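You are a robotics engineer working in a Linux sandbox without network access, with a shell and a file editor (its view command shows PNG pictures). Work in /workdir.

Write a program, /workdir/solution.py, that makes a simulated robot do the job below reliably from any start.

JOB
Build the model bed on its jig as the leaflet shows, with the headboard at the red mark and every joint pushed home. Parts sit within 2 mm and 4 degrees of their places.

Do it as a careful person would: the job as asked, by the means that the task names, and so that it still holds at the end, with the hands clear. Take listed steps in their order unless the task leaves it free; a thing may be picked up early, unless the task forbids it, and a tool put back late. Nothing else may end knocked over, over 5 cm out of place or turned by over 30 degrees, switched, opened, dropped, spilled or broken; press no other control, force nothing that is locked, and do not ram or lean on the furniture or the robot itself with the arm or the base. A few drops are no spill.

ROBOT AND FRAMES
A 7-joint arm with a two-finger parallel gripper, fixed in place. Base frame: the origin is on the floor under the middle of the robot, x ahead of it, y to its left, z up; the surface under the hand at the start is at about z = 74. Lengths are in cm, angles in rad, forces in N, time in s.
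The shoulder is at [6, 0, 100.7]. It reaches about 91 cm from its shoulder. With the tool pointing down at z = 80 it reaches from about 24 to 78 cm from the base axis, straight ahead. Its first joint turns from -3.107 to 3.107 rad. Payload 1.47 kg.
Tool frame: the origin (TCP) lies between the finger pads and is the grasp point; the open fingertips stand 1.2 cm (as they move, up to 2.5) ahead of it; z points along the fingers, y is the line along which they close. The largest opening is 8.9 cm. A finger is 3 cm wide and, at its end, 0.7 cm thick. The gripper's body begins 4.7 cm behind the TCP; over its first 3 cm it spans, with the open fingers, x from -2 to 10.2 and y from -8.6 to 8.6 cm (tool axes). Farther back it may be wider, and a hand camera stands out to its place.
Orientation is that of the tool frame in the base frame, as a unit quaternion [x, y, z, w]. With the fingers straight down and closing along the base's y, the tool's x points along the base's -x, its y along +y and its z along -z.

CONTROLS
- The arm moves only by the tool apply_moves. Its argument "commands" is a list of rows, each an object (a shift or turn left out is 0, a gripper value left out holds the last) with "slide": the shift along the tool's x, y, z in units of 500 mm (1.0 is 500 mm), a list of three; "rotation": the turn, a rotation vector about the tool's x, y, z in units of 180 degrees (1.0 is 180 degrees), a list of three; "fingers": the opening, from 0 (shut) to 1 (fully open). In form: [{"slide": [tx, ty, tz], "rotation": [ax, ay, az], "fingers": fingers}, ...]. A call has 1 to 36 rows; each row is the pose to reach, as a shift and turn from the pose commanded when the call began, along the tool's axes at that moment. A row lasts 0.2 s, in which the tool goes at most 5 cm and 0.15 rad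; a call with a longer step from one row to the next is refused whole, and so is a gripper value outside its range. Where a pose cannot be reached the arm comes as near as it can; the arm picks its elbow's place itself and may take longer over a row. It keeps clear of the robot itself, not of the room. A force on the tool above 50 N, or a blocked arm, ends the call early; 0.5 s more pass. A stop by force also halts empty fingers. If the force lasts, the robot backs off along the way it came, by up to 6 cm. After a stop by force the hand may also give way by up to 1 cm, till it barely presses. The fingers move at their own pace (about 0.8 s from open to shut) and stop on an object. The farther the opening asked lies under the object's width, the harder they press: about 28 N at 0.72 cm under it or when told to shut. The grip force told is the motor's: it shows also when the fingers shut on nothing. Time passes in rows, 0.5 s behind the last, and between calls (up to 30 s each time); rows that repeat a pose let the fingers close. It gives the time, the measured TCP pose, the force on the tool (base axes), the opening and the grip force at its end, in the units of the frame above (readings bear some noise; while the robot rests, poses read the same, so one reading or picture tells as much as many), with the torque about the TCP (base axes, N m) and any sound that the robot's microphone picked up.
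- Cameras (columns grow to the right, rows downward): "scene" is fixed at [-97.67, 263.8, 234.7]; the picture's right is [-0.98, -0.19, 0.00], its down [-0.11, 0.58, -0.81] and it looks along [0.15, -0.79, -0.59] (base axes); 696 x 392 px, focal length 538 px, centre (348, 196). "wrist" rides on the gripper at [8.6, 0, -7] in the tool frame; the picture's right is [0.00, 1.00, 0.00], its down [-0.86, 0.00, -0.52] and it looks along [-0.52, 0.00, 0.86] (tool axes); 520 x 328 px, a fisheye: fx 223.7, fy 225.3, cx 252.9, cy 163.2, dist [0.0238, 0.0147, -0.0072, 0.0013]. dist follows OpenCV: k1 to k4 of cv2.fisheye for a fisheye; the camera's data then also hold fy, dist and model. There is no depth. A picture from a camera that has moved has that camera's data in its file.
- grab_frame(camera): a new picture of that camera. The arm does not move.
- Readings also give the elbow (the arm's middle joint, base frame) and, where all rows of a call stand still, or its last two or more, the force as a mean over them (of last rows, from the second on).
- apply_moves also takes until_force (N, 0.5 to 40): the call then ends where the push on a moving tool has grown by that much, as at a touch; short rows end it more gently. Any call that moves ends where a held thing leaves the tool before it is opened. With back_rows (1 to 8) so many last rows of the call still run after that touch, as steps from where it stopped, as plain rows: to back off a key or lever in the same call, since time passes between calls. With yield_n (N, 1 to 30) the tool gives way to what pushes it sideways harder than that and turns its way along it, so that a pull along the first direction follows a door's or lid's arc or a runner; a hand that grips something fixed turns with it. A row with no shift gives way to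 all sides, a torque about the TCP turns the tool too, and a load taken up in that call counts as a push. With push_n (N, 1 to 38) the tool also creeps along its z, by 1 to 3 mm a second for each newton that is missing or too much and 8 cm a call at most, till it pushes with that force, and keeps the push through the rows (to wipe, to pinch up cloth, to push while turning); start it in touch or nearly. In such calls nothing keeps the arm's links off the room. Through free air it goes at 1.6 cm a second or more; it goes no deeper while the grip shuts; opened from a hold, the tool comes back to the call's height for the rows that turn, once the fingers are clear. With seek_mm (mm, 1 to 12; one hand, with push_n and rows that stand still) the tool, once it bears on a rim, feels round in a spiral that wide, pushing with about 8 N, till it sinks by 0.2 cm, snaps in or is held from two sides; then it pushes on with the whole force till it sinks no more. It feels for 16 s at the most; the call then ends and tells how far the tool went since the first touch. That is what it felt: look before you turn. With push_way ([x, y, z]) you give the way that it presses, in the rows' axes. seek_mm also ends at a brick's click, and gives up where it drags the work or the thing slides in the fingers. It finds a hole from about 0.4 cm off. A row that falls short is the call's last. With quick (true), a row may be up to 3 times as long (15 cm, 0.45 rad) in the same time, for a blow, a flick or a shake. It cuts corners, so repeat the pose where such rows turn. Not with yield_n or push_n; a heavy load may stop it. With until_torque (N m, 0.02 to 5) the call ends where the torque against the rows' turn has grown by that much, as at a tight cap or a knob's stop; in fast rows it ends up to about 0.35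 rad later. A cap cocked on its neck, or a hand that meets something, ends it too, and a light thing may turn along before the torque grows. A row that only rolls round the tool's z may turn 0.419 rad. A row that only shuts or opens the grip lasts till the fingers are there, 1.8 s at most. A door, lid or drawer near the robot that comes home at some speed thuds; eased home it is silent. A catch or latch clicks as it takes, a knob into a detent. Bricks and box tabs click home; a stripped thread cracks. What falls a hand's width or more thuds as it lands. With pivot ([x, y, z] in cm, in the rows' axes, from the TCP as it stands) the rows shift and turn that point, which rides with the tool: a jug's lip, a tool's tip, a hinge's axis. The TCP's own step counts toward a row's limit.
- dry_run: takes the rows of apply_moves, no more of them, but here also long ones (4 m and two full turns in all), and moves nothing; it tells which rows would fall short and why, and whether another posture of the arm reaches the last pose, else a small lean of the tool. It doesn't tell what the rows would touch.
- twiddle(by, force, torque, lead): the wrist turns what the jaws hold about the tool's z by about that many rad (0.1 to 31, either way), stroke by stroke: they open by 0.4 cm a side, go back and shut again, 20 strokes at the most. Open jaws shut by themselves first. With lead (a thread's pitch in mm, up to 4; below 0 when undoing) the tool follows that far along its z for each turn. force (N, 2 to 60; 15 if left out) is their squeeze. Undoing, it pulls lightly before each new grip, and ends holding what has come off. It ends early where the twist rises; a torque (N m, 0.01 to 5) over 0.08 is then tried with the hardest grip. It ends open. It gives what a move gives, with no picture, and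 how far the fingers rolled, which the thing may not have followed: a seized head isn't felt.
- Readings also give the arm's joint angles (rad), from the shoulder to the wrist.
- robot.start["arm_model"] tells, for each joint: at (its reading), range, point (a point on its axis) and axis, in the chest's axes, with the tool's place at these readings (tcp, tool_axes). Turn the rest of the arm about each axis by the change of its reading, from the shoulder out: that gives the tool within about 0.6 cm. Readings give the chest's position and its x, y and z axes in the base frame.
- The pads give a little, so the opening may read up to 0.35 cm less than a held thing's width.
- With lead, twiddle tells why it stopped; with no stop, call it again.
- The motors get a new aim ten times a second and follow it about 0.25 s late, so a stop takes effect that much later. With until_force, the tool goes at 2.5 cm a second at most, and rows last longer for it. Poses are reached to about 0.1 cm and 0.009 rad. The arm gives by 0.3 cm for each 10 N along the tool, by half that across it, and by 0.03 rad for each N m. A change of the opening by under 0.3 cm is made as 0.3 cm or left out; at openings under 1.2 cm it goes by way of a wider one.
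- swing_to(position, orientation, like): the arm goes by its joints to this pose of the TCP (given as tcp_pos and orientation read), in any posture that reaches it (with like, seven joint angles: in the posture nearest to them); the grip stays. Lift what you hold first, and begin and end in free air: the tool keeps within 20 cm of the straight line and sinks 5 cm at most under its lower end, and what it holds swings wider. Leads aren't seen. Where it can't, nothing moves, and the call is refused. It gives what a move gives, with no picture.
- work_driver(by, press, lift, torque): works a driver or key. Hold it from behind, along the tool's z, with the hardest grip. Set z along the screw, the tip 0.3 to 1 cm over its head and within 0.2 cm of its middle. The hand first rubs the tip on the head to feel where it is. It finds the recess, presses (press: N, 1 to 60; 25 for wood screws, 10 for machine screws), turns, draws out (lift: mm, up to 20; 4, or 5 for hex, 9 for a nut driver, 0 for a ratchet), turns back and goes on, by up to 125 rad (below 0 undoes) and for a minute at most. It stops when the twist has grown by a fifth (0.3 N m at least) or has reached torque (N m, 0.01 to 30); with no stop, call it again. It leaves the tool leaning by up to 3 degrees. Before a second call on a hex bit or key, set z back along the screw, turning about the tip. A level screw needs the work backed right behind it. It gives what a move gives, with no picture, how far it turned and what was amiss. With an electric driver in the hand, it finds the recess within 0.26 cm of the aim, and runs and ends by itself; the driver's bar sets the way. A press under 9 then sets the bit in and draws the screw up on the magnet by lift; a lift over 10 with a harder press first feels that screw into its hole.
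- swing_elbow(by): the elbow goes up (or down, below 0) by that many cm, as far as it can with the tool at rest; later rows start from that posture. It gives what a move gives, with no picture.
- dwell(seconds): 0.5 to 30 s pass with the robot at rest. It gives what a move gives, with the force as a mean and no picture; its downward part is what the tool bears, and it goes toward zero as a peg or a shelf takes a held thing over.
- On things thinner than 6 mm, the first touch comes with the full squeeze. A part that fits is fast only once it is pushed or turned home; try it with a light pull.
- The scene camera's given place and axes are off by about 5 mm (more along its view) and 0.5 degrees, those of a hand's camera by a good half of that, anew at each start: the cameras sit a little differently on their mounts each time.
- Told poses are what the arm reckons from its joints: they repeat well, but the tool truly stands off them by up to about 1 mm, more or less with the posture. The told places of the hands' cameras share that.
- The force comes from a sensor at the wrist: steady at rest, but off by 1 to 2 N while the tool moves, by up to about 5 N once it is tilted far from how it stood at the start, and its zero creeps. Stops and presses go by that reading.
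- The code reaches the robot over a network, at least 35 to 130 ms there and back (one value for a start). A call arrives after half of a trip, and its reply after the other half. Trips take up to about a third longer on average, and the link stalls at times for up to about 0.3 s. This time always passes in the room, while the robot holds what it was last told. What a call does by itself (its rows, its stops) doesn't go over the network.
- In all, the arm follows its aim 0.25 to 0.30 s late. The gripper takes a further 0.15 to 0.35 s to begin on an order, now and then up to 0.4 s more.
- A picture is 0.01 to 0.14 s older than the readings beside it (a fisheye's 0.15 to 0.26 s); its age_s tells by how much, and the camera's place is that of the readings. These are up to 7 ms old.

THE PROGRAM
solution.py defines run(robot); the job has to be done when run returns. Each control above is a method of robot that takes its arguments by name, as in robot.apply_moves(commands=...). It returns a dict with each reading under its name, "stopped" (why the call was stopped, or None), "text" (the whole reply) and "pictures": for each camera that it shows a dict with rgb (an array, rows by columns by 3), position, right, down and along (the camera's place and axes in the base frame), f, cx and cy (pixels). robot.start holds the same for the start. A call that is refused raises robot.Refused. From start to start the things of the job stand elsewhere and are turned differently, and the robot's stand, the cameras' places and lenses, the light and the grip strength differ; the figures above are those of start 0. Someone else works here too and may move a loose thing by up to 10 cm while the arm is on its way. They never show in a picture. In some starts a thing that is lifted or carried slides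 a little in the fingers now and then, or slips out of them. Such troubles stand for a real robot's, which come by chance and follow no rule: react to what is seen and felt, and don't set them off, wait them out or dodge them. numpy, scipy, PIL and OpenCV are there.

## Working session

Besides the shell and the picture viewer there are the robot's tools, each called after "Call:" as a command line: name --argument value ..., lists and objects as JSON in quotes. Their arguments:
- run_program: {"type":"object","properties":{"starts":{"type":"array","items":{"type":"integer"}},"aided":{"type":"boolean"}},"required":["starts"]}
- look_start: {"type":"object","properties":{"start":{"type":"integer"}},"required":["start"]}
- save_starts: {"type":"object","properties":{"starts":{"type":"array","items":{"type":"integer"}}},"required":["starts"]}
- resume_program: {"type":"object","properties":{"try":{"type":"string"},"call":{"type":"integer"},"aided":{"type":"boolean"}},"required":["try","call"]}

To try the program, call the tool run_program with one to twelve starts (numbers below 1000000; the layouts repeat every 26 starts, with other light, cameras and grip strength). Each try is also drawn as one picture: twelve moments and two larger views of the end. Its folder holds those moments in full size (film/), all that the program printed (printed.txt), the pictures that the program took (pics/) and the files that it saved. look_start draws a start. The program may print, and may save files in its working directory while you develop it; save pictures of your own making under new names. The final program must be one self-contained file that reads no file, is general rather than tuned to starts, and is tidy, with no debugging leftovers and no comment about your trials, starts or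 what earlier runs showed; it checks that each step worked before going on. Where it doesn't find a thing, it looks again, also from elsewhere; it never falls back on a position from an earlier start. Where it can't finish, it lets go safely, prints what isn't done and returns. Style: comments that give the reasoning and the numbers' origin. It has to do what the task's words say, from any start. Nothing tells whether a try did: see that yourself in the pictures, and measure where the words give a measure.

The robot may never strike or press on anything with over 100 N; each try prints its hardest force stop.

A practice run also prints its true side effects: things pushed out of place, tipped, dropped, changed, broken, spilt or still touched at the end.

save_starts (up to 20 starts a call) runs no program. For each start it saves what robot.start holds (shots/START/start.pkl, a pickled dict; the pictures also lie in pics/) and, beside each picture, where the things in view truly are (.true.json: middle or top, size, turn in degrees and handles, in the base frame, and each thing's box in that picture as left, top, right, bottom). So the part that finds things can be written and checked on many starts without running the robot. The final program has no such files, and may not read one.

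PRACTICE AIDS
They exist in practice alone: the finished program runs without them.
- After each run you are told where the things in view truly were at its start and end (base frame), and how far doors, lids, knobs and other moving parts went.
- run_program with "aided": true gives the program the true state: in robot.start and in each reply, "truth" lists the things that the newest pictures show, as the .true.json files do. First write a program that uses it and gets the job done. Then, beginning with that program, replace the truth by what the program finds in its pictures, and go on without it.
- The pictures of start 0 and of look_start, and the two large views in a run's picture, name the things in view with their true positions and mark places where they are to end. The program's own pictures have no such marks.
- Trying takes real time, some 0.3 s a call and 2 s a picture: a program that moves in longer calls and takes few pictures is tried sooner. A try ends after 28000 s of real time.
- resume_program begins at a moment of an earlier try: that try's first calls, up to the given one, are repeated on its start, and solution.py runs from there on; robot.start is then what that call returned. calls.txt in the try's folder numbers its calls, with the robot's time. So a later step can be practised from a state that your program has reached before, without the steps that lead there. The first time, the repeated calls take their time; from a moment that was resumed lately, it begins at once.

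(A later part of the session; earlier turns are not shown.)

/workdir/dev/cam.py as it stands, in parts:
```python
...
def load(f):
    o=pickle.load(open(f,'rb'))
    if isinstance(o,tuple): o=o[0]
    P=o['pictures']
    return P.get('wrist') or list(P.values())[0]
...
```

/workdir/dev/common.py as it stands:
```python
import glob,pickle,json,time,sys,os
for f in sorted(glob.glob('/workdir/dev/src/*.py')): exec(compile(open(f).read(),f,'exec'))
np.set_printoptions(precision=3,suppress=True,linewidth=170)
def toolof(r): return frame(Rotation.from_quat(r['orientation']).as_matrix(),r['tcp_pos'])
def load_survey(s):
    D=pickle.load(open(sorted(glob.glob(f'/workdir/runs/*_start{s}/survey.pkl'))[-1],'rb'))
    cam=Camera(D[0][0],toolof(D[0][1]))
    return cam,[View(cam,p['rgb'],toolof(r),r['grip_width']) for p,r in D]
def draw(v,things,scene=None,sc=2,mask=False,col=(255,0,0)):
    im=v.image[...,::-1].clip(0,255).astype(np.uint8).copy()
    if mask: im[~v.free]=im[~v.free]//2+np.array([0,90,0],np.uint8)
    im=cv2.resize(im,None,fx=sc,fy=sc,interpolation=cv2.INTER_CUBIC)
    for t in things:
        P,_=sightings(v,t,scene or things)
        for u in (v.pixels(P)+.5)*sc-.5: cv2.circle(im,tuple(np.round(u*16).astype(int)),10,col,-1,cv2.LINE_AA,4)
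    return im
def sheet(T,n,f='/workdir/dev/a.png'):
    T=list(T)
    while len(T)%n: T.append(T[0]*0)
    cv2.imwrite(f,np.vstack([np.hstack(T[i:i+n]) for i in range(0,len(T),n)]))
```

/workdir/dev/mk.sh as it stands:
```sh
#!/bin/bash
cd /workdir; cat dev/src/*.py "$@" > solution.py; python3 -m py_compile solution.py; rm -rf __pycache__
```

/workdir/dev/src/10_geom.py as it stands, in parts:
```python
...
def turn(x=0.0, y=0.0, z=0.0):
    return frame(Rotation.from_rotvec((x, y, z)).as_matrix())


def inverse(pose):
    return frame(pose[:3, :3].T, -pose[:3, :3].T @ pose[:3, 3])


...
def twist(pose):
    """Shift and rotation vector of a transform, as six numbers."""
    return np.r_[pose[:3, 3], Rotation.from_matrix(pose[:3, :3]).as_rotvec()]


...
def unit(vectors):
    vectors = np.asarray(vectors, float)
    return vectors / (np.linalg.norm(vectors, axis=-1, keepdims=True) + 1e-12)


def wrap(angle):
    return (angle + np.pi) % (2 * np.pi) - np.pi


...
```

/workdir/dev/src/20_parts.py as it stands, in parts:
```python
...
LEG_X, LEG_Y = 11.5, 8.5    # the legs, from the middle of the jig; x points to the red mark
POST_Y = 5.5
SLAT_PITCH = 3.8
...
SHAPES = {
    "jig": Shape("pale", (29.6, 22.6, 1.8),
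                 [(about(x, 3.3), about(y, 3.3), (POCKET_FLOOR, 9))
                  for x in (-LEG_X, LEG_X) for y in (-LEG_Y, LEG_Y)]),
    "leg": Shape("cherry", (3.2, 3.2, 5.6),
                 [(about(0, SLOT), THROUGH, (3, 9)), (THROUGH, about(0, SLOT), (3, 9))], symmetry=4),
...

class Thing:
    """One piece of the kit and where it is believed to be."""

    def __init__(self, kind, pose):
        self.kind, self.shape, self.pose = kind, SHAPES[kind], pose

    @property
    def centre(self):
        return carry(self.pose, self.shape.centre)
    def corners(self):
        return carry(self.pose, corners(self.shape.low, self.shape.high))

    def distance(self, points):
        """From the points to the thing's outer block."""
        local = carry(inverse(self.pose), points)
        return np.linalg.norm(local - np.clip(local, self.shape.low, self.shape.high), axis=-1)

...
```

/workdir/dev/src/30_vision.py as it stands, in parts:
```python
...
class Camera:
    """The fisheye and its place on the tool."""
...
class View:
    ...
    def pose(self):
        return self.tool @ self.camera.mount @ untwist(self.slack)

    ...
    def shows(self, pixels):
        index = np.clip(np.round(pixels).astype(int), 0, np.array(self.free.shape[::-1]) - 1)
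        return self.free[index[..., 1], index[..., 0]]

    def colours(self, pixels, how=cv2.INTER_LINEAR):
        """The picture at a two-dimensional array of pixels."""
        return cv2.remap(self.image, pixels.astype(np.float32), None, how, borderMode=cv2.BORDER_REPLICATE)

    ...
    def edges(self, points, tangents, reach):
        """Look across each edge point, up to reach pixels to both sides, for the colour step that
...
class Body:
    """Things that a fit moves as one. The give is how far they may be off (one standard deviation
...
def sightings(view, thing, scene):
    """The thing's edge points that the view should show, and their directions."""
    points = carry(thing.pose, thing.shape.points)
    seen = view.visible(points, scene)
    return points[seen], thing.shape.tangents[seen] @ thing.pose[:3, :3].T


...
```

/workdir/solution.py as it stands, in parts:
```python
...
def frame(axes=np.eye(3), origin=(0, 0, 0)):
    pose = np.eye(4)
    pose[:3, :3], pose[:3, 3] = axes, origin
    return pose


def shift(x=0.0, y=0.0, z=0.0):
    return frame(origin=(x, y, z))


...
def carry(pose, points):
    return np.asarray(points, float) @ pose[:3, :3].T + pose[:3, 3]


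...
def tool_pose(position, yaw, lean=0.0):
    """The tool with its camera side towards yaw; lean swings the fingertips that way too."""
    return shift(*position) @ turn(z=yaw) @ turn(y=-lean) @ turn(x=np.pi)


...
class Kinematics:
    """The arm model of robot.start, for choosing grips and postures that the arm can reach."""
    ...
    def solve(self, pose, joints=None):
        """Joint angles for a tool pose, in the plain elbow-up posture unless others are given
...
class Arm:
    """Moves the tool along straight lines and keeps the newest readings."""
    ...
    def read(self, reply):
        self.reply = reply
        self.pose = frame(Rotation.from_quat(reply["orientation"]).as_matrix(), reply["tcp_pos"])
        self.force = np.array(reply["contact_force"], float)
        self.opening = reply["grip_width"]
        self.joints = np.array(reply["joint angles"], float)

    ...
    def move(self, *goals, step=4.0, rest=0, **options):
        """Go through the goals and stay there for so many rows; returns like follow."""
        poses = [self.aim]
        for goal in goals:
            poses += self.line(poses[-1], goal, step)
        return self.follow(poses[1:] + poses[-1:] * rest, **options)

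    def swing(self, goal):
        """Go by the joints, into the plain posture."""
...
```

View /workdir/dev/a.png

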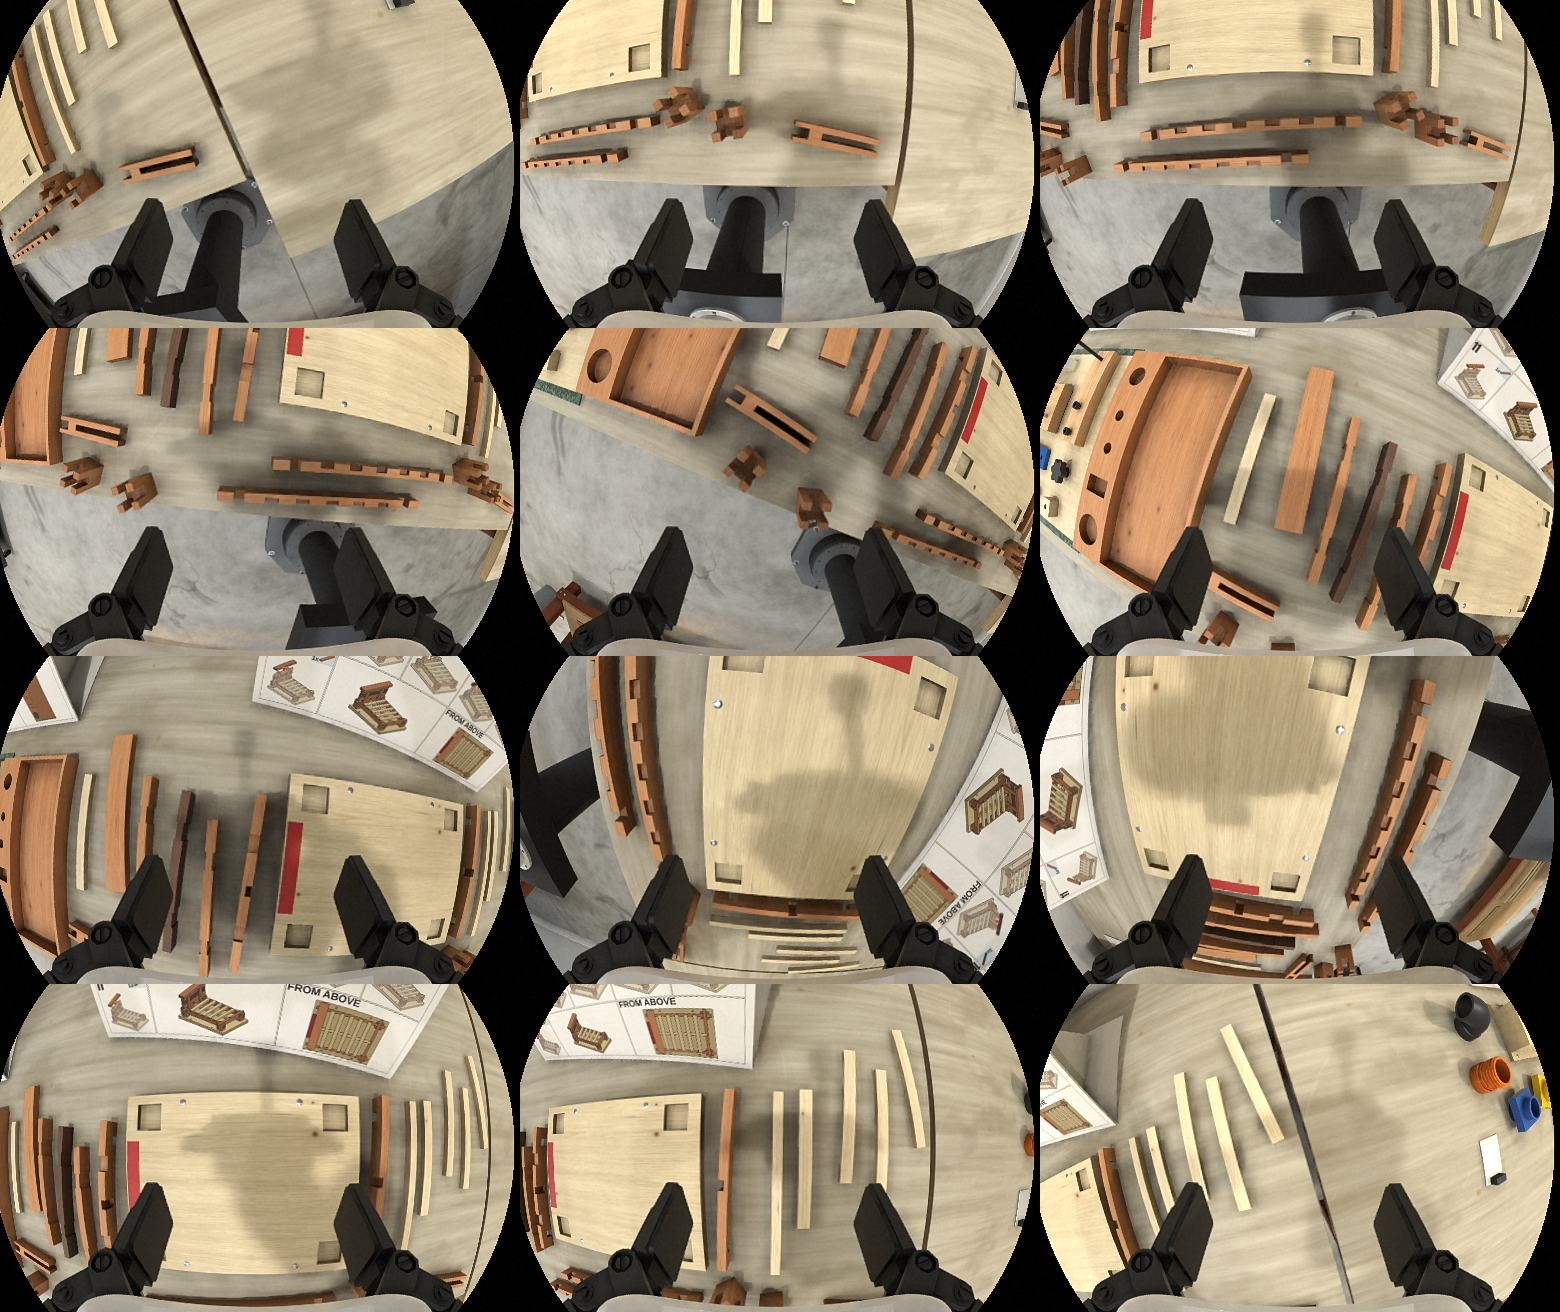

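View /workdir/start0/pics/000_scene.png

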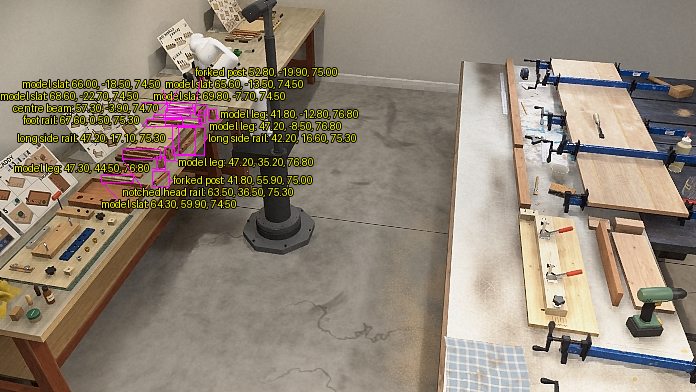

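```bash
cd /workdir && cat > dev/x_survey.py <<'E'
import pickle
def cam_at(cam,c,yaw,lean):
    T=tool_pose((0,0,0),yaw,lean); return shift(*(np.array(c)-carry(T,cam.mount[:3,3])))@T
VIEWS=[((40,-30),-.4,.25),((40,-8),0,.2),((40,14),0,.2),((38,36),.2,.25),((36,58),.5,.25),
 ((54,60),.4,.5),((53,42),.2,.4),((54,24),0,.35),((54,2),0,.35),((54,-22),-.2,.4),((62,-42),-.4,.55),
 ((72,-24),-.2,.6),((72,-4),0,.6),((70,16),0,.6),((68,38),.2,.6)]
def run(robot):
    a=Arm(robot);D=[]
    cam=Camera(robot.start['pictures']['wrist'],a.pose)
    a.move(shift(z=max(0,102-a.pose[2,3]))@a.aim)
    a.swing(tool_pose((44,np.clip(a.pose[1,3],-15,15),104),0,.2))
    W=[cam_at(cam,(*c,102),y,l) for c,y,l in VIEWS]+[cam_at(cam,(56,24,96),1.7,0),cam_at(cam,(56,4,96),-1.4,0)]
    for v in W:
        why=a.move(v,rest=1)
        if why: print(v[:3,3],why)
        D.append((robot.grab_frame(camera='wrist')['pictures']['wrist'],a.reply))
    pickle.dump(D,open('survey.pkl','wb'))
E
dev/mk.sh dev/x_survey.py; python3 - <<'E'
import pickle
exec(open('/workdir/solution.py').read())
s=pickle.load(open('/workdir/shots/0/start.pkl','rb'))
k=Kinematics(s)
T=frame(Rotation.from_quat(s['orientation']).as_matrix(),s['tcp_pos'])
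cam=Camera(s['pictures']['wrist'],T)
for c,y,l in VIEWS:
    P=cam_at(cam,(*c,102),y,l); print(P[:3,3].round(1), None if k.solve(P) is None else k.solve(P).round(2))
E
```

```text
[ 33.8 -27.3  93.2] [-0.82 -0.38  0.    2.6   0.16  0.7  -0.53]
[32.8 -8.  93.5] [-0.32 -0.84 -0.01  2.86  0.07  0.94 -0.36]
[32.8 14.  93.5] [ 0.53 -0.71  0.02  2.79 -0.12  0.9   0.61]
[31.4 34.7 93.2] [ 1.03 -0.2  -0.02  2.42 -0.27  0.77  0.99]
[30.1 54.8 93.2] [ 1.26  0.33 -0.07  1.79 -0.19  0.85  0.81]
[50.  58.3 91.8] [ 1.09  0.68 -0.15  1.39 -0.29  0.67  0.78]
[47.7 41.  92.3] [ 0.95  0.23 -0.12  2.   -0.36  0.62  0.9 ]
[48.2 24.  92.6] [ 0.62 -0.07 -0.06  2.35 -0.34  0.59  0.83]
[48.2  2.  92.6] [ 0.05 -0.32 -0.    2.61 -0.04  0.49  0.08]
[ 48.8 -20.9  92.3] [-0.5  -0.13  0.02  2.47  0.26  0.44 -0.49]
[ 58.5 -40.5  91.6] [-0.81  0.41  0.15  1.87  0.27  0.34 -0.51]
[ 68.8 -23.3  91.4] [-0.48  0.42  0.13  1.91  0.2   0.23 -0.35]
[68.7 -4.  91.4] [-0.12  0.3   0.07  2.09  0.11  0.16 -0.17]
[66.7 16.  91.4] [ 0.47  0.31 -0.23  2.06 -0.41  0.22  0.65]
[64.7 37.4 91.4] [ 0.78  0.52 -0.22  1.73 -0.36  0.37  0.72]
```

```bash
cd /workdir && sed -i 's/((72,-24),-.2,.6),((72,-4),0,.6),((70,16),0,.6),((68,38),.2,.6)/((71,-24),-.2,.5),((71,-4),0,.5),((70,16),0,.5),((67,38),.2,.55)/' dev/x_survey.py && cat > dev/src/35_find.py <<'E'
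# ----------------------------------------------------------------------------------------------
# Finding things: a plan of the bench suggests places, and the edges in the pictures decide
# ----------------------------------------------------------------------------------------------

def tints(rgb):
    """Redness, yellowness and lightness as logarithms: light and colour cast only add to them."""
    red, green, blue = np.moveaxis(np.log(rgb + 8), -1, 0)
    return np.stack([red - green, green - blue, green], -1)


class Plan:
    """The views redrawn as one picture from straight above, on a level plane."""

    CELL = 0.2

    def __init__(self, views, low, high, height):
        self.low, self.height = np.array(low, float), height
        x, y = np.meshgrid(*(np.arange(a, b, self.CELL) for a, b in zip(low, high)))
        grid = np.stack([x, y, np.full_like(x, height)], -1)
        total, weights, least_red = 0, 1e-12, np.full(x.shape, 9.0)
        for view in views:
            sight = view.pose[:3, 3] - grid
            steep = unit(sight)[..., 2]
            pixels = view.pixels(grid)
            usable = view.shows(pixels) & (steep > 0.55)
            tint = tints(view.colours(pixels))
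            weight = usable * steep ** 8
            total, weights = total + tint * weight[..., None], weights + weight
            least_red = np.where(usable, np.minimum(least_red, tint[..., 0]), least_red)
        self.seen = least_red < 9
        mean = total / weights[..., None]
        self.bare = np.median(mean[self.seen], axis=0)
        self.tint = np.where(self.seen[..., None], mean - self.bare, 0).astype(np.float32)
        # A cell that looks red from every side lies in a part, not behind one.
        self.red = np.where(self.seen, least_red - self.bare[0], 0).astype(np.float32)

    def wood(self, wood):
        """About 1 on that wood and 0 on the bench."""
        if wood == "mark":
            return np.clip((self.tint[..., 0] - 0.7) / 0.4, 0, 1)
        if wood == "pale":
            return np.clip((self.tint[..., 2] + 1.5 * self.tint[..., 1]) / 0.4, -0.5, 2) * (self.red < 0.15)
        return np.clip((self.red - 0.05) / 0.2, 0, 1)

    def bars(self, wood, length, width, count):
        """The best places for a bar of that wood and size, as (merit, x, y, yaw)."""
        image = self.wood(wood).astype(np.float32)
        side = int(np.hypot(*image.shape))
        half_length, half_width = length / 2 / self.CELL, width / 2 / self.CELL

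        def mean(picture, along, across, at=(0, 0)):
            box = cv2.blur(picture, (int(along) | 1, int(across) | 1))
            return [np.roll(box, (round(k * at[1]), round(k * at[0])), (0, 1)) for k in (-1, 1)]

        best, yaws = np.zeros(image.shape, np.float32), np.zeros(image.shape)
        # From one yaw to the next, the bar's ends move by half a centimetre.
        for yaw in np.arange(0, np.pi, min(1 / length, 0.15)):
            warp = cv2.getRotationMatrix2D(np.array(image.shape[::-1]) / 2, np.degrees(yaw), 1)
            warp[:, 2] += (side - np.array(image.shape[::-1])) / 2
            level = cv2.warpAffine(image, warp, (side, side))
            inner = mean(level, 2 * half_length - 2, 2 * half_width - 2)[0]
            flanks = mean(level, 2 * half_length, 3, (0, half_width + 3))
            tips = mean(level, 7, 2 * half_width - 2, (half_length - 5, 0))
            beyond = mean(level, 3, 2 * half_width - 2, (half_length + 3, 0))
            merit = (inner - np.maximum(*flanks) / 2 - np.minimum(*flanks) / 2) / 2 + (sum(tips) - sum(beyond)) / 4
            merit = np.minimum(merit, 1.5 * (inner - np.minimum(*flanks)))
            merit = cv2.warpAffine(merit, warp, image.shape[::-1], flags=cv2.WARP_INVERSE_MAP | cv2.INTER_LINEAR)
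            yaws[merit > best] = yaw
            best = np.maximum(best, merit)
        peaks = np.argwhere((best > 0.2) & (best == cv2.dilate(best, np.ones((9, 9)))))
        found = [(best[r, c], *(self.low + self.CELL * np.array([c, r])), yaws[r, c]) for r, c in peaks]
        return sorted(found, reverse=True)[:count]
E
cat > dev/t.py <<'E'
exec(open('/workdir/dev/common.py').read())
T=[]
for s in map(int,sys.argv[1:]):
    cam,V=load_survey(s)
    t=time.time();P=Plan(V,(22,-58),(96,76),74.9);print('plan',time.time()-t)
    M=Plan(V,(35,-25),(90,55),75.8)
    print(M.bars('mark',10,1.6,3))
    ims=[]
    for w,L in (('cherry',[(3.2,3.2,7),(28.2,1.2,4),(22.2,1.2,7),(11.2,2.4,5),(21.6,3.4,3)]),('pale',[(17.1,1.6,9),(23.1,1.2,3)])):
        im=cv2.cvtColor((np.clip(P.wood(w),0,1.5)*160).astype(np.uint8),cv2.COLOR_GRAY2BGR)
        for (l,wd,n),c in zip(L,[(0,0,255),(0,255,0),(255,100,0),(0,255,255),(255,0,255)]):
            t=time.time()
            for m,x,y,a in P.bars(w,l,wd,n):
                box=cv2.boxPoints((((x-22)/.2,(y+58)/.2),(l/.2,wd/.2),np.degrees(a)))
                cv2.polylines(im,[np.round(box).astype(int)],True,c,1)
        print(time.time()-t)
        ims.append(im)
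    T+=ims
sheet(T,4)
E
python3 dev/t.py 0 3 5 7
```

```text
plan 0.36269259452819824
[(np.float32(0.54028714), np.float64(63.8), np.float64(31.200000000000003), np.float64(0.0)), (np.float32(0.22704087), np.float64(68.2), np.float64(31.200000000000003), np.float64(3.1))]
0.49451684951782227
0.5662128925323486
plan 0.3427395820617676
[(np.float32(0.4149945), np.float64(64.2), np.float64(31.400000000000006), np.float64(0.0)), (np.float32(0.20396727), np.float64(67.6), np.float64(31.6), np.float64(0.1))]
0.4806485176086426
0.5645246505737305
plan 0.3560492992401123
[(np.float32(0.40459213), np.float64(69.0), np.float64(21.200000000000003), np.float64(0.0)), (np.float32(0.21760106), np.float64(66.2), np.float64(21.400000000000006), np.float64(3.1))]
0.5034878253936768
0.5336215496063232
plan 0.327756404876709
[(np.float32(0.42238274), np.float64(63.8), np.float64(26.200000000000003), np.float64(0.0)), (np.float32(0.23189619), np.float64(68.0), np.float64(26.0), np.float64(3.0))]
0.5647685527801514
0.6401793956756592
```

View /workdir/dev/a.png

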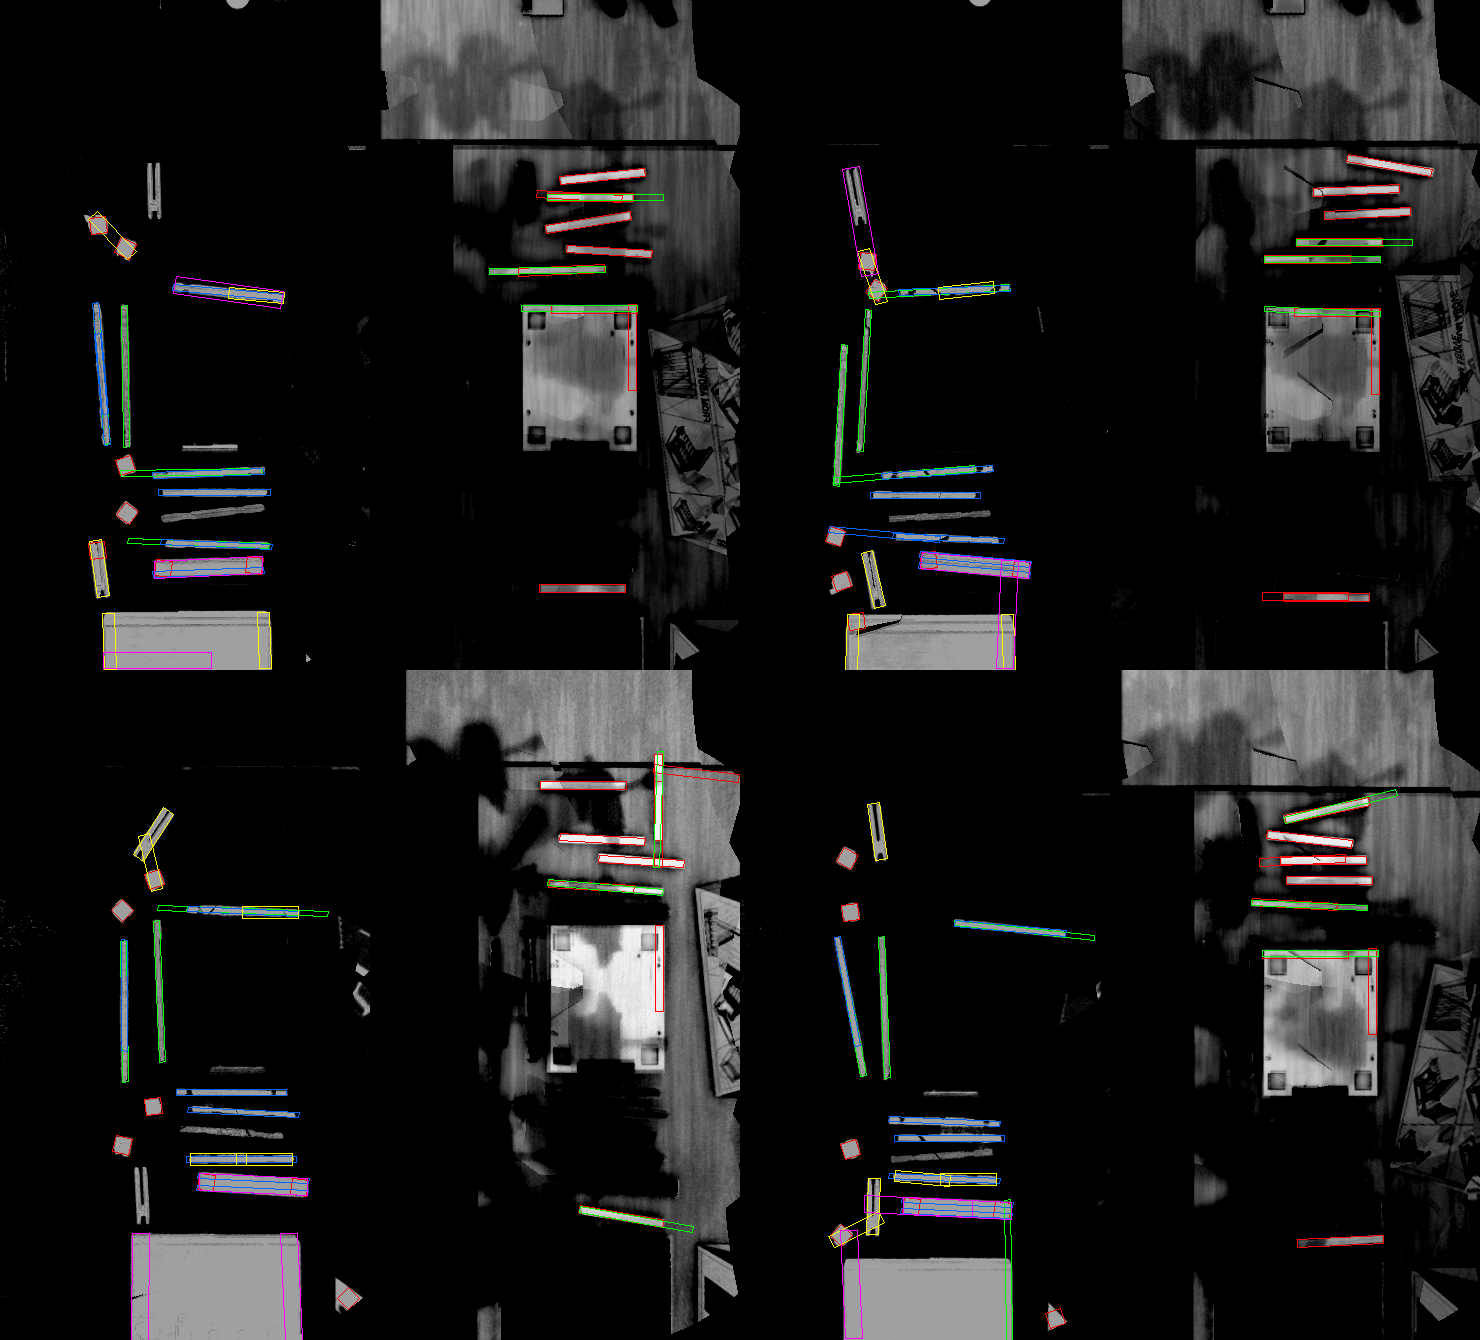

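```bash
cd /workdir && python3 - <<'E'
import re
s=open('dev/src/35_find.py').read()
a=s.index('    def wood(self, wood):'); b=s.index('    def bars(')
s=s[:a]+'''    def wood(self, wood):
        """About 1 on that wood and 0 on the bench. The limits lie half way between the woods'
        tints: redness 0.3 and more for cherry, 0.15 for the dark plank and 1 for the mark."""
        redness, yellowness, lightness = np.moveaxis(self.tint, -1, 0)
        if wood == "mark":
            return np.clip((redness - 0.55) / 0.3, 0, 1)
        if wood == "cherry":
            return np.clip((self.red - 0.05) / 0.2, 0, 1)
        if wood == "dark":
            return np.clip(self.red / 0.1, 0, 1) * np.clip(-lightness / 0.4 - 1, 0, 1)
        # Pale wood is only a little lighter than the bench, so it is told from what lies round it.
        ridge = cv2.morphologyEx(cv2.blur(lightness + 1.5 * yellowness, (3, 3)), cv2.MORPH_TOPHAT, np.ones((13, 13)))
        return np.clip((ridge - 0.04) / 0.2, 0, 1) * (self.red < 0.1)

    def erase(self, thing):
        outline = np.round((thing.corners()[:, :2] - self.low) / self.CELL).astype(np.int32)
        cv2.fillConvexPoly(self.unexplained, cv2.convexHull(outline), 0)

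'''+s[b:]
s=s.replace("image = self.wood(wood).astype(np.float32)","image = (self.wood(wood) * cv2.erode(self.unexplained, np.ones((3, 3)))).astype(np.float32)")
s=s.replace("        # A cell that looks red","        self.unexplained = self.seen.astype(np.uint8)\n        # A cell that looks red")
s+='''

def rests(kind, any_way=False):
    """The ways a part can lie with its longer side along x: as the kit is laid out, or on any face."""
    shape, found = SHAPES[kind], {}
    for axes in np.round(Rotation.create_group("O").as_matrix()):
        length, width, _ = np.abs(axes) @ shape.size
        if length >= width and (any_way or axes[2, 0 if kind == "post" else 2] == 1):
            look = np.round((shape.points - shape.centre) @ axes.T * 100).astype(int)
            found.setdefault(frozenset(map(tuple, look)), axes)
    return list(found.values())


def nearest_views(views, thing, count):
    """The views that show most of the thing, largest."""
    points = carry(thing.pose, thing.shape.points[::7])

    def worth(view):
        return (view.shows(view.pixels(points)) / ((points - view.pose[:3, 3]) ** 2).sum(1)).sum()
    return sorted(views, key=worth, reverse=True)[:count]


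def evidence(views, thing, scene):
    """How well the pictures bear the thing out: the number of its edge points that lie on an
    edge, and the number of those that should."""
    found = expected = 0
    for view in views:
        points, tangents = sightings(view, thing, scene)
        if len(points):
            _, offset, clarity = view.edges(points, tangents, 2)
            found += (np.sqrt(clarity) * np.exp(-0.5 * (offset / 0.7) ** 2)).sum()
            expected += len(points)
    return found, expected


LYING = (1, 1, 0.01, 0.001, 0.001, 0.1)     # the give of a part that lies on something level


def overlap(one, other):
    """Whether two things would run into each other by more than a fit can be off."""
    for a, b in ((one, other), (other, one)):
        core = carry(a.pose, a.shape.centre + (a.shape.points - a.shape.centre) * (1 - 0.6 / a.shape.size))
        local = carry(inverse(b.pose), core)[:, None]
        if ((local > b.shape.cells[:, 0]) & (local < b.shape.cells[:, 1])).all(-1).any():
            return True
    return False


def search(views, plan, floor, wanted, scene, any_way=False):
    """Find the wanted kinds of part (a list, with repeats) lying at the height of floor, among
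    the known things of the scene. The best borne out are taken first; their marks are then wiped
    off the plan, so that fainter ones come up in the next pass."""
    wanted, found, tried = list(wanted), [], {}
    for thing in scene:
        if thing.corners()[:, 2].max() > floor + 0.3:
            plan.erase(thing)
    for _ in range(4):
        for kind in set(wanted):
            shape = SHAPES[kind]
            for number, axes in enumerate(rests(kind, any_way)):
                length, width, height = np.abs(axes) @ shape.size
                for _, x, y, yaw in plan.bars(shape.wood, length, width, wanted.count(kind) + 3):
                    key = kind, number, round(x, 1), round(y, 1)
                    if key not in tried:
                        thing = Thing(kind, shift(x, y, floor + height / 2) @ turn(z=yaw) @ frame(axes)
                                      @ shift(*-shape.centre))
                        near = nearest_views(views, thing, 6)
                        around = [thing] + [t for t in scene + found if t.distance(thing.centre) < 20]
                        fit(near, [Body([thing], LYING)], around, (6, 5, 4, 3, 2, 2))
                        tried[key] = thing, *evidence(near, thing, around)
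        before = len(found)
        # An edge point of a wrong guess meets some edge by chance about three times in ten.
        for thing, good, expected in sorted(tried.values(), key=lambda t: 0.3 * t[2] - t[1]):
            if (thing.kind in wanted and good > 0.4 * expected + 20
                    and not any(overlap(thing, other) for other in scene + found)):
                thing.score = good, expected
                wanted.remove(thing.kind)
                found.append(thing)
                plan.erase(thing)
        if not wanted or len(found) == before:
            break
    return found


def find_jig(views, bench):
    """The jig, by its red mark; fitting it also tells the camera's true place on the tool."""
    best, best_merit = None, 0
    for _, x, y, yaw in Plan(views, *BENCH_AREA, bench + SHAPES["jig"].size[2]).bars("mark", 10, 1.6, 3):
        for side in (-1, 1):
            jig = Thing("jig", shift(x, y, bench) @ turn(z=yaw + side * np.pi / 2) @ shift(x=-MARK_X))
            near = nearest_views(views, jig, 8)
            fit(near, [Body([jig], (1, 1, 0.5, 0.001, 0.001, 0.1))], [jig], (12, 10, 8, 6, 5, 4, 3))
            good, expected = evidence(near, jig, [jig])
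            if good - 0.15 * expected > best_merit:
                best, best_merit = jig, good - 0.15 * expected
    return best
'''
s=s.replace("def tints(","BENCH_AREA = (20, -60), (96, 80)    # all of the bench that the arm can reach\n\n\ndef tints(")
open('dev/src/35_find.py','w').write(s)
s=open('dev/src/20_parts.py').read()
s=s.replace("POST_Y = 5.5","MARK_X = 13.7\nPOST_Y = 5.5")
s=s.replace("class Thing:",'''KIT = (["leg"] * 4 + ["side rail"] * 2 + ["foot rail", "head rail", "beam"] + ["slat"] * 5 + ["post"] * 2
       + ["cherry plank", "dark plank", "cherry plank", "cap"])


class Thing:''')
open('dev/src/20_parts.py','w').write(s)
E
cat > dev/t.py <<'E'
exec(open('/workdir/dev/common.py').read())
NM={'model leg':'leg','long side rail':'side rail','foot rail':'foot rail','notched head rail':'head rail','centre beam':'beam','model slat':'slat','forked post':'post','cherry plank':'cherry plank','dark plank':'dark plank'}
def truth(s):
    T=[]
    for c in ('scene','wrist'):
        T+=json.load(open(f'/workdir/shots/{s}/pics/000_{c}.true.json'))['things']
    return T
for s in map(int,sys.argv[1:]):
    cam,V=load_survey(s)
    t=time.time()
    jig=find_jig(V,74)
    fit(V,[Body([jig],(1,1,.5,.001,.001,.1))],[jig],(5,4,3,3,2,2),calibrate=True)
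    bench=jig.pose[2,3]
    print('start',s,'jig',twist(jig.pose),np.round(evidence(V,jig,[jig])),twist(inverse(cam.told)@cam.mount),round(time.time()-t,1))
    P=Plan(V,*BENCH_AREA,bench+.9)
    F=search(V,P,bench,KIT,[jig])
    print(len(F),round(time.time()-t,1),'missing',[k for k in set(KIT) if KIT.count(k)>sum(f.kind==k for f in F)],'min share',min((round(f.score[0]/f.score[1],2),f.kind) for f in F))
    E=[]
    for q in truth(s):
        c=[f for f in F if f.kind==NM[q['name']]]
        f=min(c,key=lambda f:np.linalg.norm(f.centre-q['centre'])) if c else None
        if f is None or np.linalg.norm(f.centre-q['centre'])>.5: print('  BAD',q['name'],q['centre'],None if f is None else f.centre);continue
        if 'rail' in f.kind and abs(wrap(twist(f.pose)[5]-np.radians(q['yaw'])))>.1: print('  yaw',f.kind,np.degrees(twist(f.pose)[5]).round(),q['yaw'])
        E.append(f.centre-q['centre'])
    print('  err',np.mean(E,0),np.std(E,0))
    pickle.dump([(f.kind,f.pose) for f in [jig]+F],open(f'/workdir/dev/found{s}.pkl','wb'))
E
python3 dev/t.py 0 1 2 3 4 5 6 7 8 9
```

```text
start 0 jig [63.844 17.51  73.936 -0.    -0.002  1.57 ] [3890. 5097.] [-0.052  0.039 -0.311  0.002 -0.    -0.001] 1.9
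20 14.7 missing [] min share (np.float64(0.7), 'leg')
  err [ 0.026 -0.001 -0.062] [0.04  0.039 0.005]
start 1 jig [58.819 17.576 73.949 -0.001  0.002  1.573] [3671. 4571.] [ 0.038 -0.194 -0.226 -0.008 -0.003  0.002] 1.7
20 13.7 missing [] min share (np.float64(0.64), 'post')
  err [ 0.037  0.078 -0.044] [0.045 0.055 0.01 ]
start 2 jig [63.925 12.458 74.06  -0.002 -0.001  1.571] [3974. 5134.] [-0.055 -0.237  0.084 -0.007 -0.005  0.004] 1.8
20 15.1 missing [] min share (np.float64(0.67), 'leg')
  err [ 0.117 -0.056  0.062] [0.03  0.049 0.007]
start 3 jig [64.177 17.901 74.118  0.002 -0.002  1.573] [3416. 4942.] [-0.187  0.139  0.204  0.003  0.003 -0.007] 2.0
20 17.8 missing [] min share (np.float64(0.62), 'leg')
  BAD model leg [40.5, 48.9, 76.8] [40.803 49.317 76.917]
  BAD model leg [41.9, 57.9, 76.8] [42.284 58.293 76.919]
  BAD model leg [46.8, -6.0, 76.8] [47.236 -5.752 76.913]
  BAD long side rail [41.7, 24.3, 75.3] [42.106 24.649 75.409]
  BAD long side rail [46.2, 18.2, 75.3] [46.598 18.508 75.408]
  BAD foot rail [64.3, -0.3, 75.3] [64.701  0.089 75.407]
  BAD notched head rail [60.9, 36.1, 75.3] [61.21  36.474 75.434]
  BAD centre beam [63.7, -6.5, 74.7] [64.187 -6.145 74.798]
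  BAD model slat [67.2, -9.9, 74.5] [67.616 -9.551 74.6  ]
  BAD model slat [72.8, -15.5, 74.5] [ 73.313 -15.147  74.606]
  BAD model slat [70.5, -20.1, 74.5] [ 70.973 -19.854  74.605]
  BAD model slat [77.2, -25.0, 74.5] [ 77.732 -24.764  74.607]
  BAD model slat [64.5, 60.9, 74.5] [64.861 61.358 74.626]
  BAD forked post [48.0, 57.4, 75.0] [48.327 57.809 75.124]
  BAD forked post [44.7, -18.9, 75.0] [ 45.213 -18.57   75.114]
  BAD model leg [40.5, 48.9, 76.8] [40.803 49.317 76.917]
  BAD model leg [41.9, 57.9, 76.8] [42.284 58.293 76.919]
  BAD model leg [46.8, -6.0, 76.8] [47.236 -5.752 76.913]
  BAD long side rail [41.7, 24.3, 75.3] [42.106 24.649 75.409]
  BAD long side rail [46.2, 18.2, 75.3] [46.598 18.508 75.408]
  BAD foot rail [64.3, -0.3, 75.3] [64.701  0.089 75.407]
  BAD notched head rail [60.9, 36.1, 75.3] [61.21  36.474 75.434]
  BAD centre beam [63.7, -6.5, 74.7] [64.187 -6.145 74.798]
  BAD model slat [67.2, -9.9, 74.5] [67.616 -9.551 74.6  ]
  BAD model slat [72.8, -15.5, 74.5] [ 73.313 -15.147  74.606]
  BAD model slat [70.5, -20.1, 74.5] [ 70.973 -19.854  74.605]
  BAD model slat [77.2, -25.0, 74.5] [ 77.732 -24.764  74.607]
  BAD model slat [64.5, 60.9, 74.5] [64.861 61.358 74.626]
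  BAD forked post [48.0, 57.4, 75.0] [48.327 57.809 75.124]
  BAD forked post [44.7, -18.9, 75.0] [ 45.213 -18.57   75.114]
  err [0.383 0.296 0.11 ] [0. 0. 0.]
start 4 jig [53.788 22.518 73.981  0.001 -0.001  1.571] [3757. 5077.] [ 0.04   0.118 -0.267 -0.    -0.005 -0.004] 1.6
20 15.7 missing [] min share (np.float64(0.59), 'leg')
  err [ 0.037  0.013 -0.022] [0.044 0.053 0.005]
start 5 jig [68.811  7.497 74.032  0.001  0.002  1.57 ] [4110. 5042.] [ 0.191  0.001  0.08  -0.008 -0.003  0.001] 1.9
20 16.6 missing [] min share (np.float64(0.62), 'leg')
  err [ 0.039 -0.021  0.035] [0.041 0.033 0.003]
start 6 jig [53.763 22.592 74.    -0.002  0.001  1.572] [3876. 4983.] [ 0.089  0.18   0.211 -0.001 -0.001  0.001] 1.5
20 16.1 missing [] min share (np.float64(0.6), 'side rail')
  err [-0.032  0.065  0.002] [0.056 0.047 0.005]
start 7 jig [63.704 12.546 73.954  0.001  0.     1.572] [3812. 5163.] [-0.147  0.22  -0.086 -0.001  0.003  0.   ] 1.8
20 13.4 missing [] min share (np.float64(0.64), 'leg')
  err [-0.062  0.008 -0.045] [0.043 0.038 0.005]
start 8 jig [63.827  2.494 74.054 -0.001 -0.001  1.571] [3882. 5134.] [ 0.013  0.1   -0.375  0.001 -0.001 -0.001] 1.9
20 15.9 missing [] min share (np.float64(0.74), 'cherry plank')
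  yaw head rail -2.0 178.0
  yaw head rail -2.0 178.0
  err [ 0.029 -0.036  0.054] [0.027 0.039 0.005]
start 9 jig [58.868  2.46  74.21   0.    -0.     1.571] [3232. 4426.] [ 0.047  0.093  0.054 -0.006 -0.002 -0.001] 2.0
20 15.2 missing [] min share (np.float64(0.53), 'cherry plank')
  err [ 0.075 -0.047  0.206] [0.03  0.026 0.004]
```

```bash
cd /workdir && cat >> dev/common.py <<'E'
NM={'model leg':'leg','long side rail':'side rail','foot rail':'foot rail','notched head rail':'head rail','centre beam':'beam','model slat':'slat','forked post':'post','cherry plank':'cherry plank','dark plank':'dark plank'}
def truth(s):
    T={}
    for c in ('scene','wrist'):
        for q in json.load(open(f'/workdir/shots/{s}/pics/000_{c}.true.json'))['things']: T[tuple(q['centre'])]=q
    return list(T.values())
def errs(s,F):
    E=[]
    for q in truth(s):
        c=[f for f in F if f.kind==NM.get(q['name'])]
        if not c: continue
        f=min(c,key=lambda f:np.linalg.norm(f.centre-q['centre']))
        E.append(f.centre-q['centre'])
    return np.mean(E,0),np.std(E,0)
E
cat > dev/t2.py <<'E'
exec(open('/workdir/dev/common.py').read())
for s in map(int,sys.argv[1:]):
    cam,V=load_survey(s)
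    F=[Thing(*k) for k in pickle.load(open(f'/workdir/dev/found{s}.pkl','rb'))]
    t=time.time()
    fit(V,[Body([F[0]],(1,1,.5,.001,.001,.1))],F,(8,6,5,4,3,3),calibrate=True)
    B=[Body([f],(1,1,.5,.003,.003,.1)) for f in F]
    sd=fit(V,B,F,(6,5,4,3,3,2,2,2,2),calibrate=True)
    print(s,round(time.time()-t,1),*errs(s,F),twist(inverse(cam.told)@cam.mount),cam.mount[:3,3],'slack',np.std([v.slack for v in V],0)*[1,1,1,100,100,100])
    st=pickle.load(open(f'/workdir/shots/{s}/start.pkl','rb'));print('   ',st['chest position'],st['chest axes'],cam.told[:3,3])
E
python3 dev/t2.py 0 1 2 3 9
```

```text
0 2.3 [ 0.04  -0.002 -0.068] [0.037 0.051 0.021] [-0.062  0.008 -0.321  0.001 -0.    -0.001] [ 8.637 -0.076 -7.187] slack [0.028 0.018 0.026 0.072 0.097 0.08 ]
    [0.0, 0.01, 100.7] [[1.0, 0.0004, 0.0], [-0.0004, 1.0, 0.0], [0.0, 0.0, 1.0]] [ 8.477 -0.013 -6.907]
1 2.2 [ 0.036  0.087 -0.042] [0.059 0.042 0.032] [ 0.059 -0.17  -0.225 -0.007 -0.004  0.001] [ 8.786 -0.032 -6.976] slack [0.035 0.01  0.017 0.05  0.064 0.07 ]
    [0.0, -0.01, 100.7] [[1.0, 0.0004, 0.0], [-0.0004, 1.0, 0.0], [0.0, 0.0, 1.0]] [ 8.524 -0.09  -6.87 ]
2 2.4 [ 0.119 -0.047  0.044] [0.031 0.056 0.025] [-0.066 -0.245  0.094 -0.007 -0.005  0.005] [ 8.664 -0.005 -6.721] slack [0.029 0.013 0.023 0.069 0.091 0.082]
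    [-0.0, 0.0, 100.71] [[1.0, 0.0004, 0.0], [-0.0004, 1.0, 0.0], [0.0, 0.0, 1.0]] [ 8.503  0.061 -6.927]
3 2.1 [0.089 0.038 0.   ] [0.13  0.038 0.014] [ 0.078  0.422  0.371  0.     0.004 -0.005] [ 8.161 -0.046 -6.693] slack [0.035 0.018 0.023 0.053 0.078 0.086]
    [-0.01, 0.01, 100.69] [[1.0, 0.0004, 0.0], [-0.0004, 1.0, 0.0], [0.0, 0.0, 1.0]] [ 8.714 -0.125 -6.792]
9 2.3 [ 0.012 -0.007  0.028] [0.029 0.031 0.019] [ 0.021  0.134  0.219 -0.006 -0.002 -0.001] [ 8.231  0.089 -6.772] slack [0.013 0.013 0.009 0.044 0.05  0.057]
    [-0.0, 0.0, 100.69] [[1.0, 0.0, 0.0], [0.0, 1.0, 0.0], [0.0, 0.0, 1.0]] [ 8.46   0.068 -6.89 ]
```

```bash
cd /workdir
cat > dev/t3.py <<'E'
exec(open('/workdir/dev/common.py').read())
T=[]
for s in map(int,sys.argv[1:]):
    cam,V=load_survey(s)
    P=Plan(V,*BENCH_AREA,74)
    r,y,l=np.moveaxis(P.tint,-1,0)
    rgb=np.stack([l-y,l,l+r],-1)
    im=(np.exp(rgb)*120).clip(0,255).astype(np.uint8)
    im[~P.seen]=0
    T.append(cv2.resize(im,None,fx=.8,fy=.8,interpolation=cv2.INTER_AREA))
    print(s,P.bare)
sheet(T,5)
E
python3 dev/t3.py 0 1 2 3 4 5 6 7 8 9
```

```text
0 [0.173 0.213 4.996]
1 [0.067 0.091 4.994]
2 [0.072 0.153 4.887]
3 [0.069 0.166 5.117]
4 [0.078 0.175 5.048]
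5 [0.117 0.171 4.831]
6 [0.067 0.141 4.729]
7 [0.045 0.083 4.809]
8 [0.062 0.15  4.822]
9 [0.137 0.195 5.032]
```

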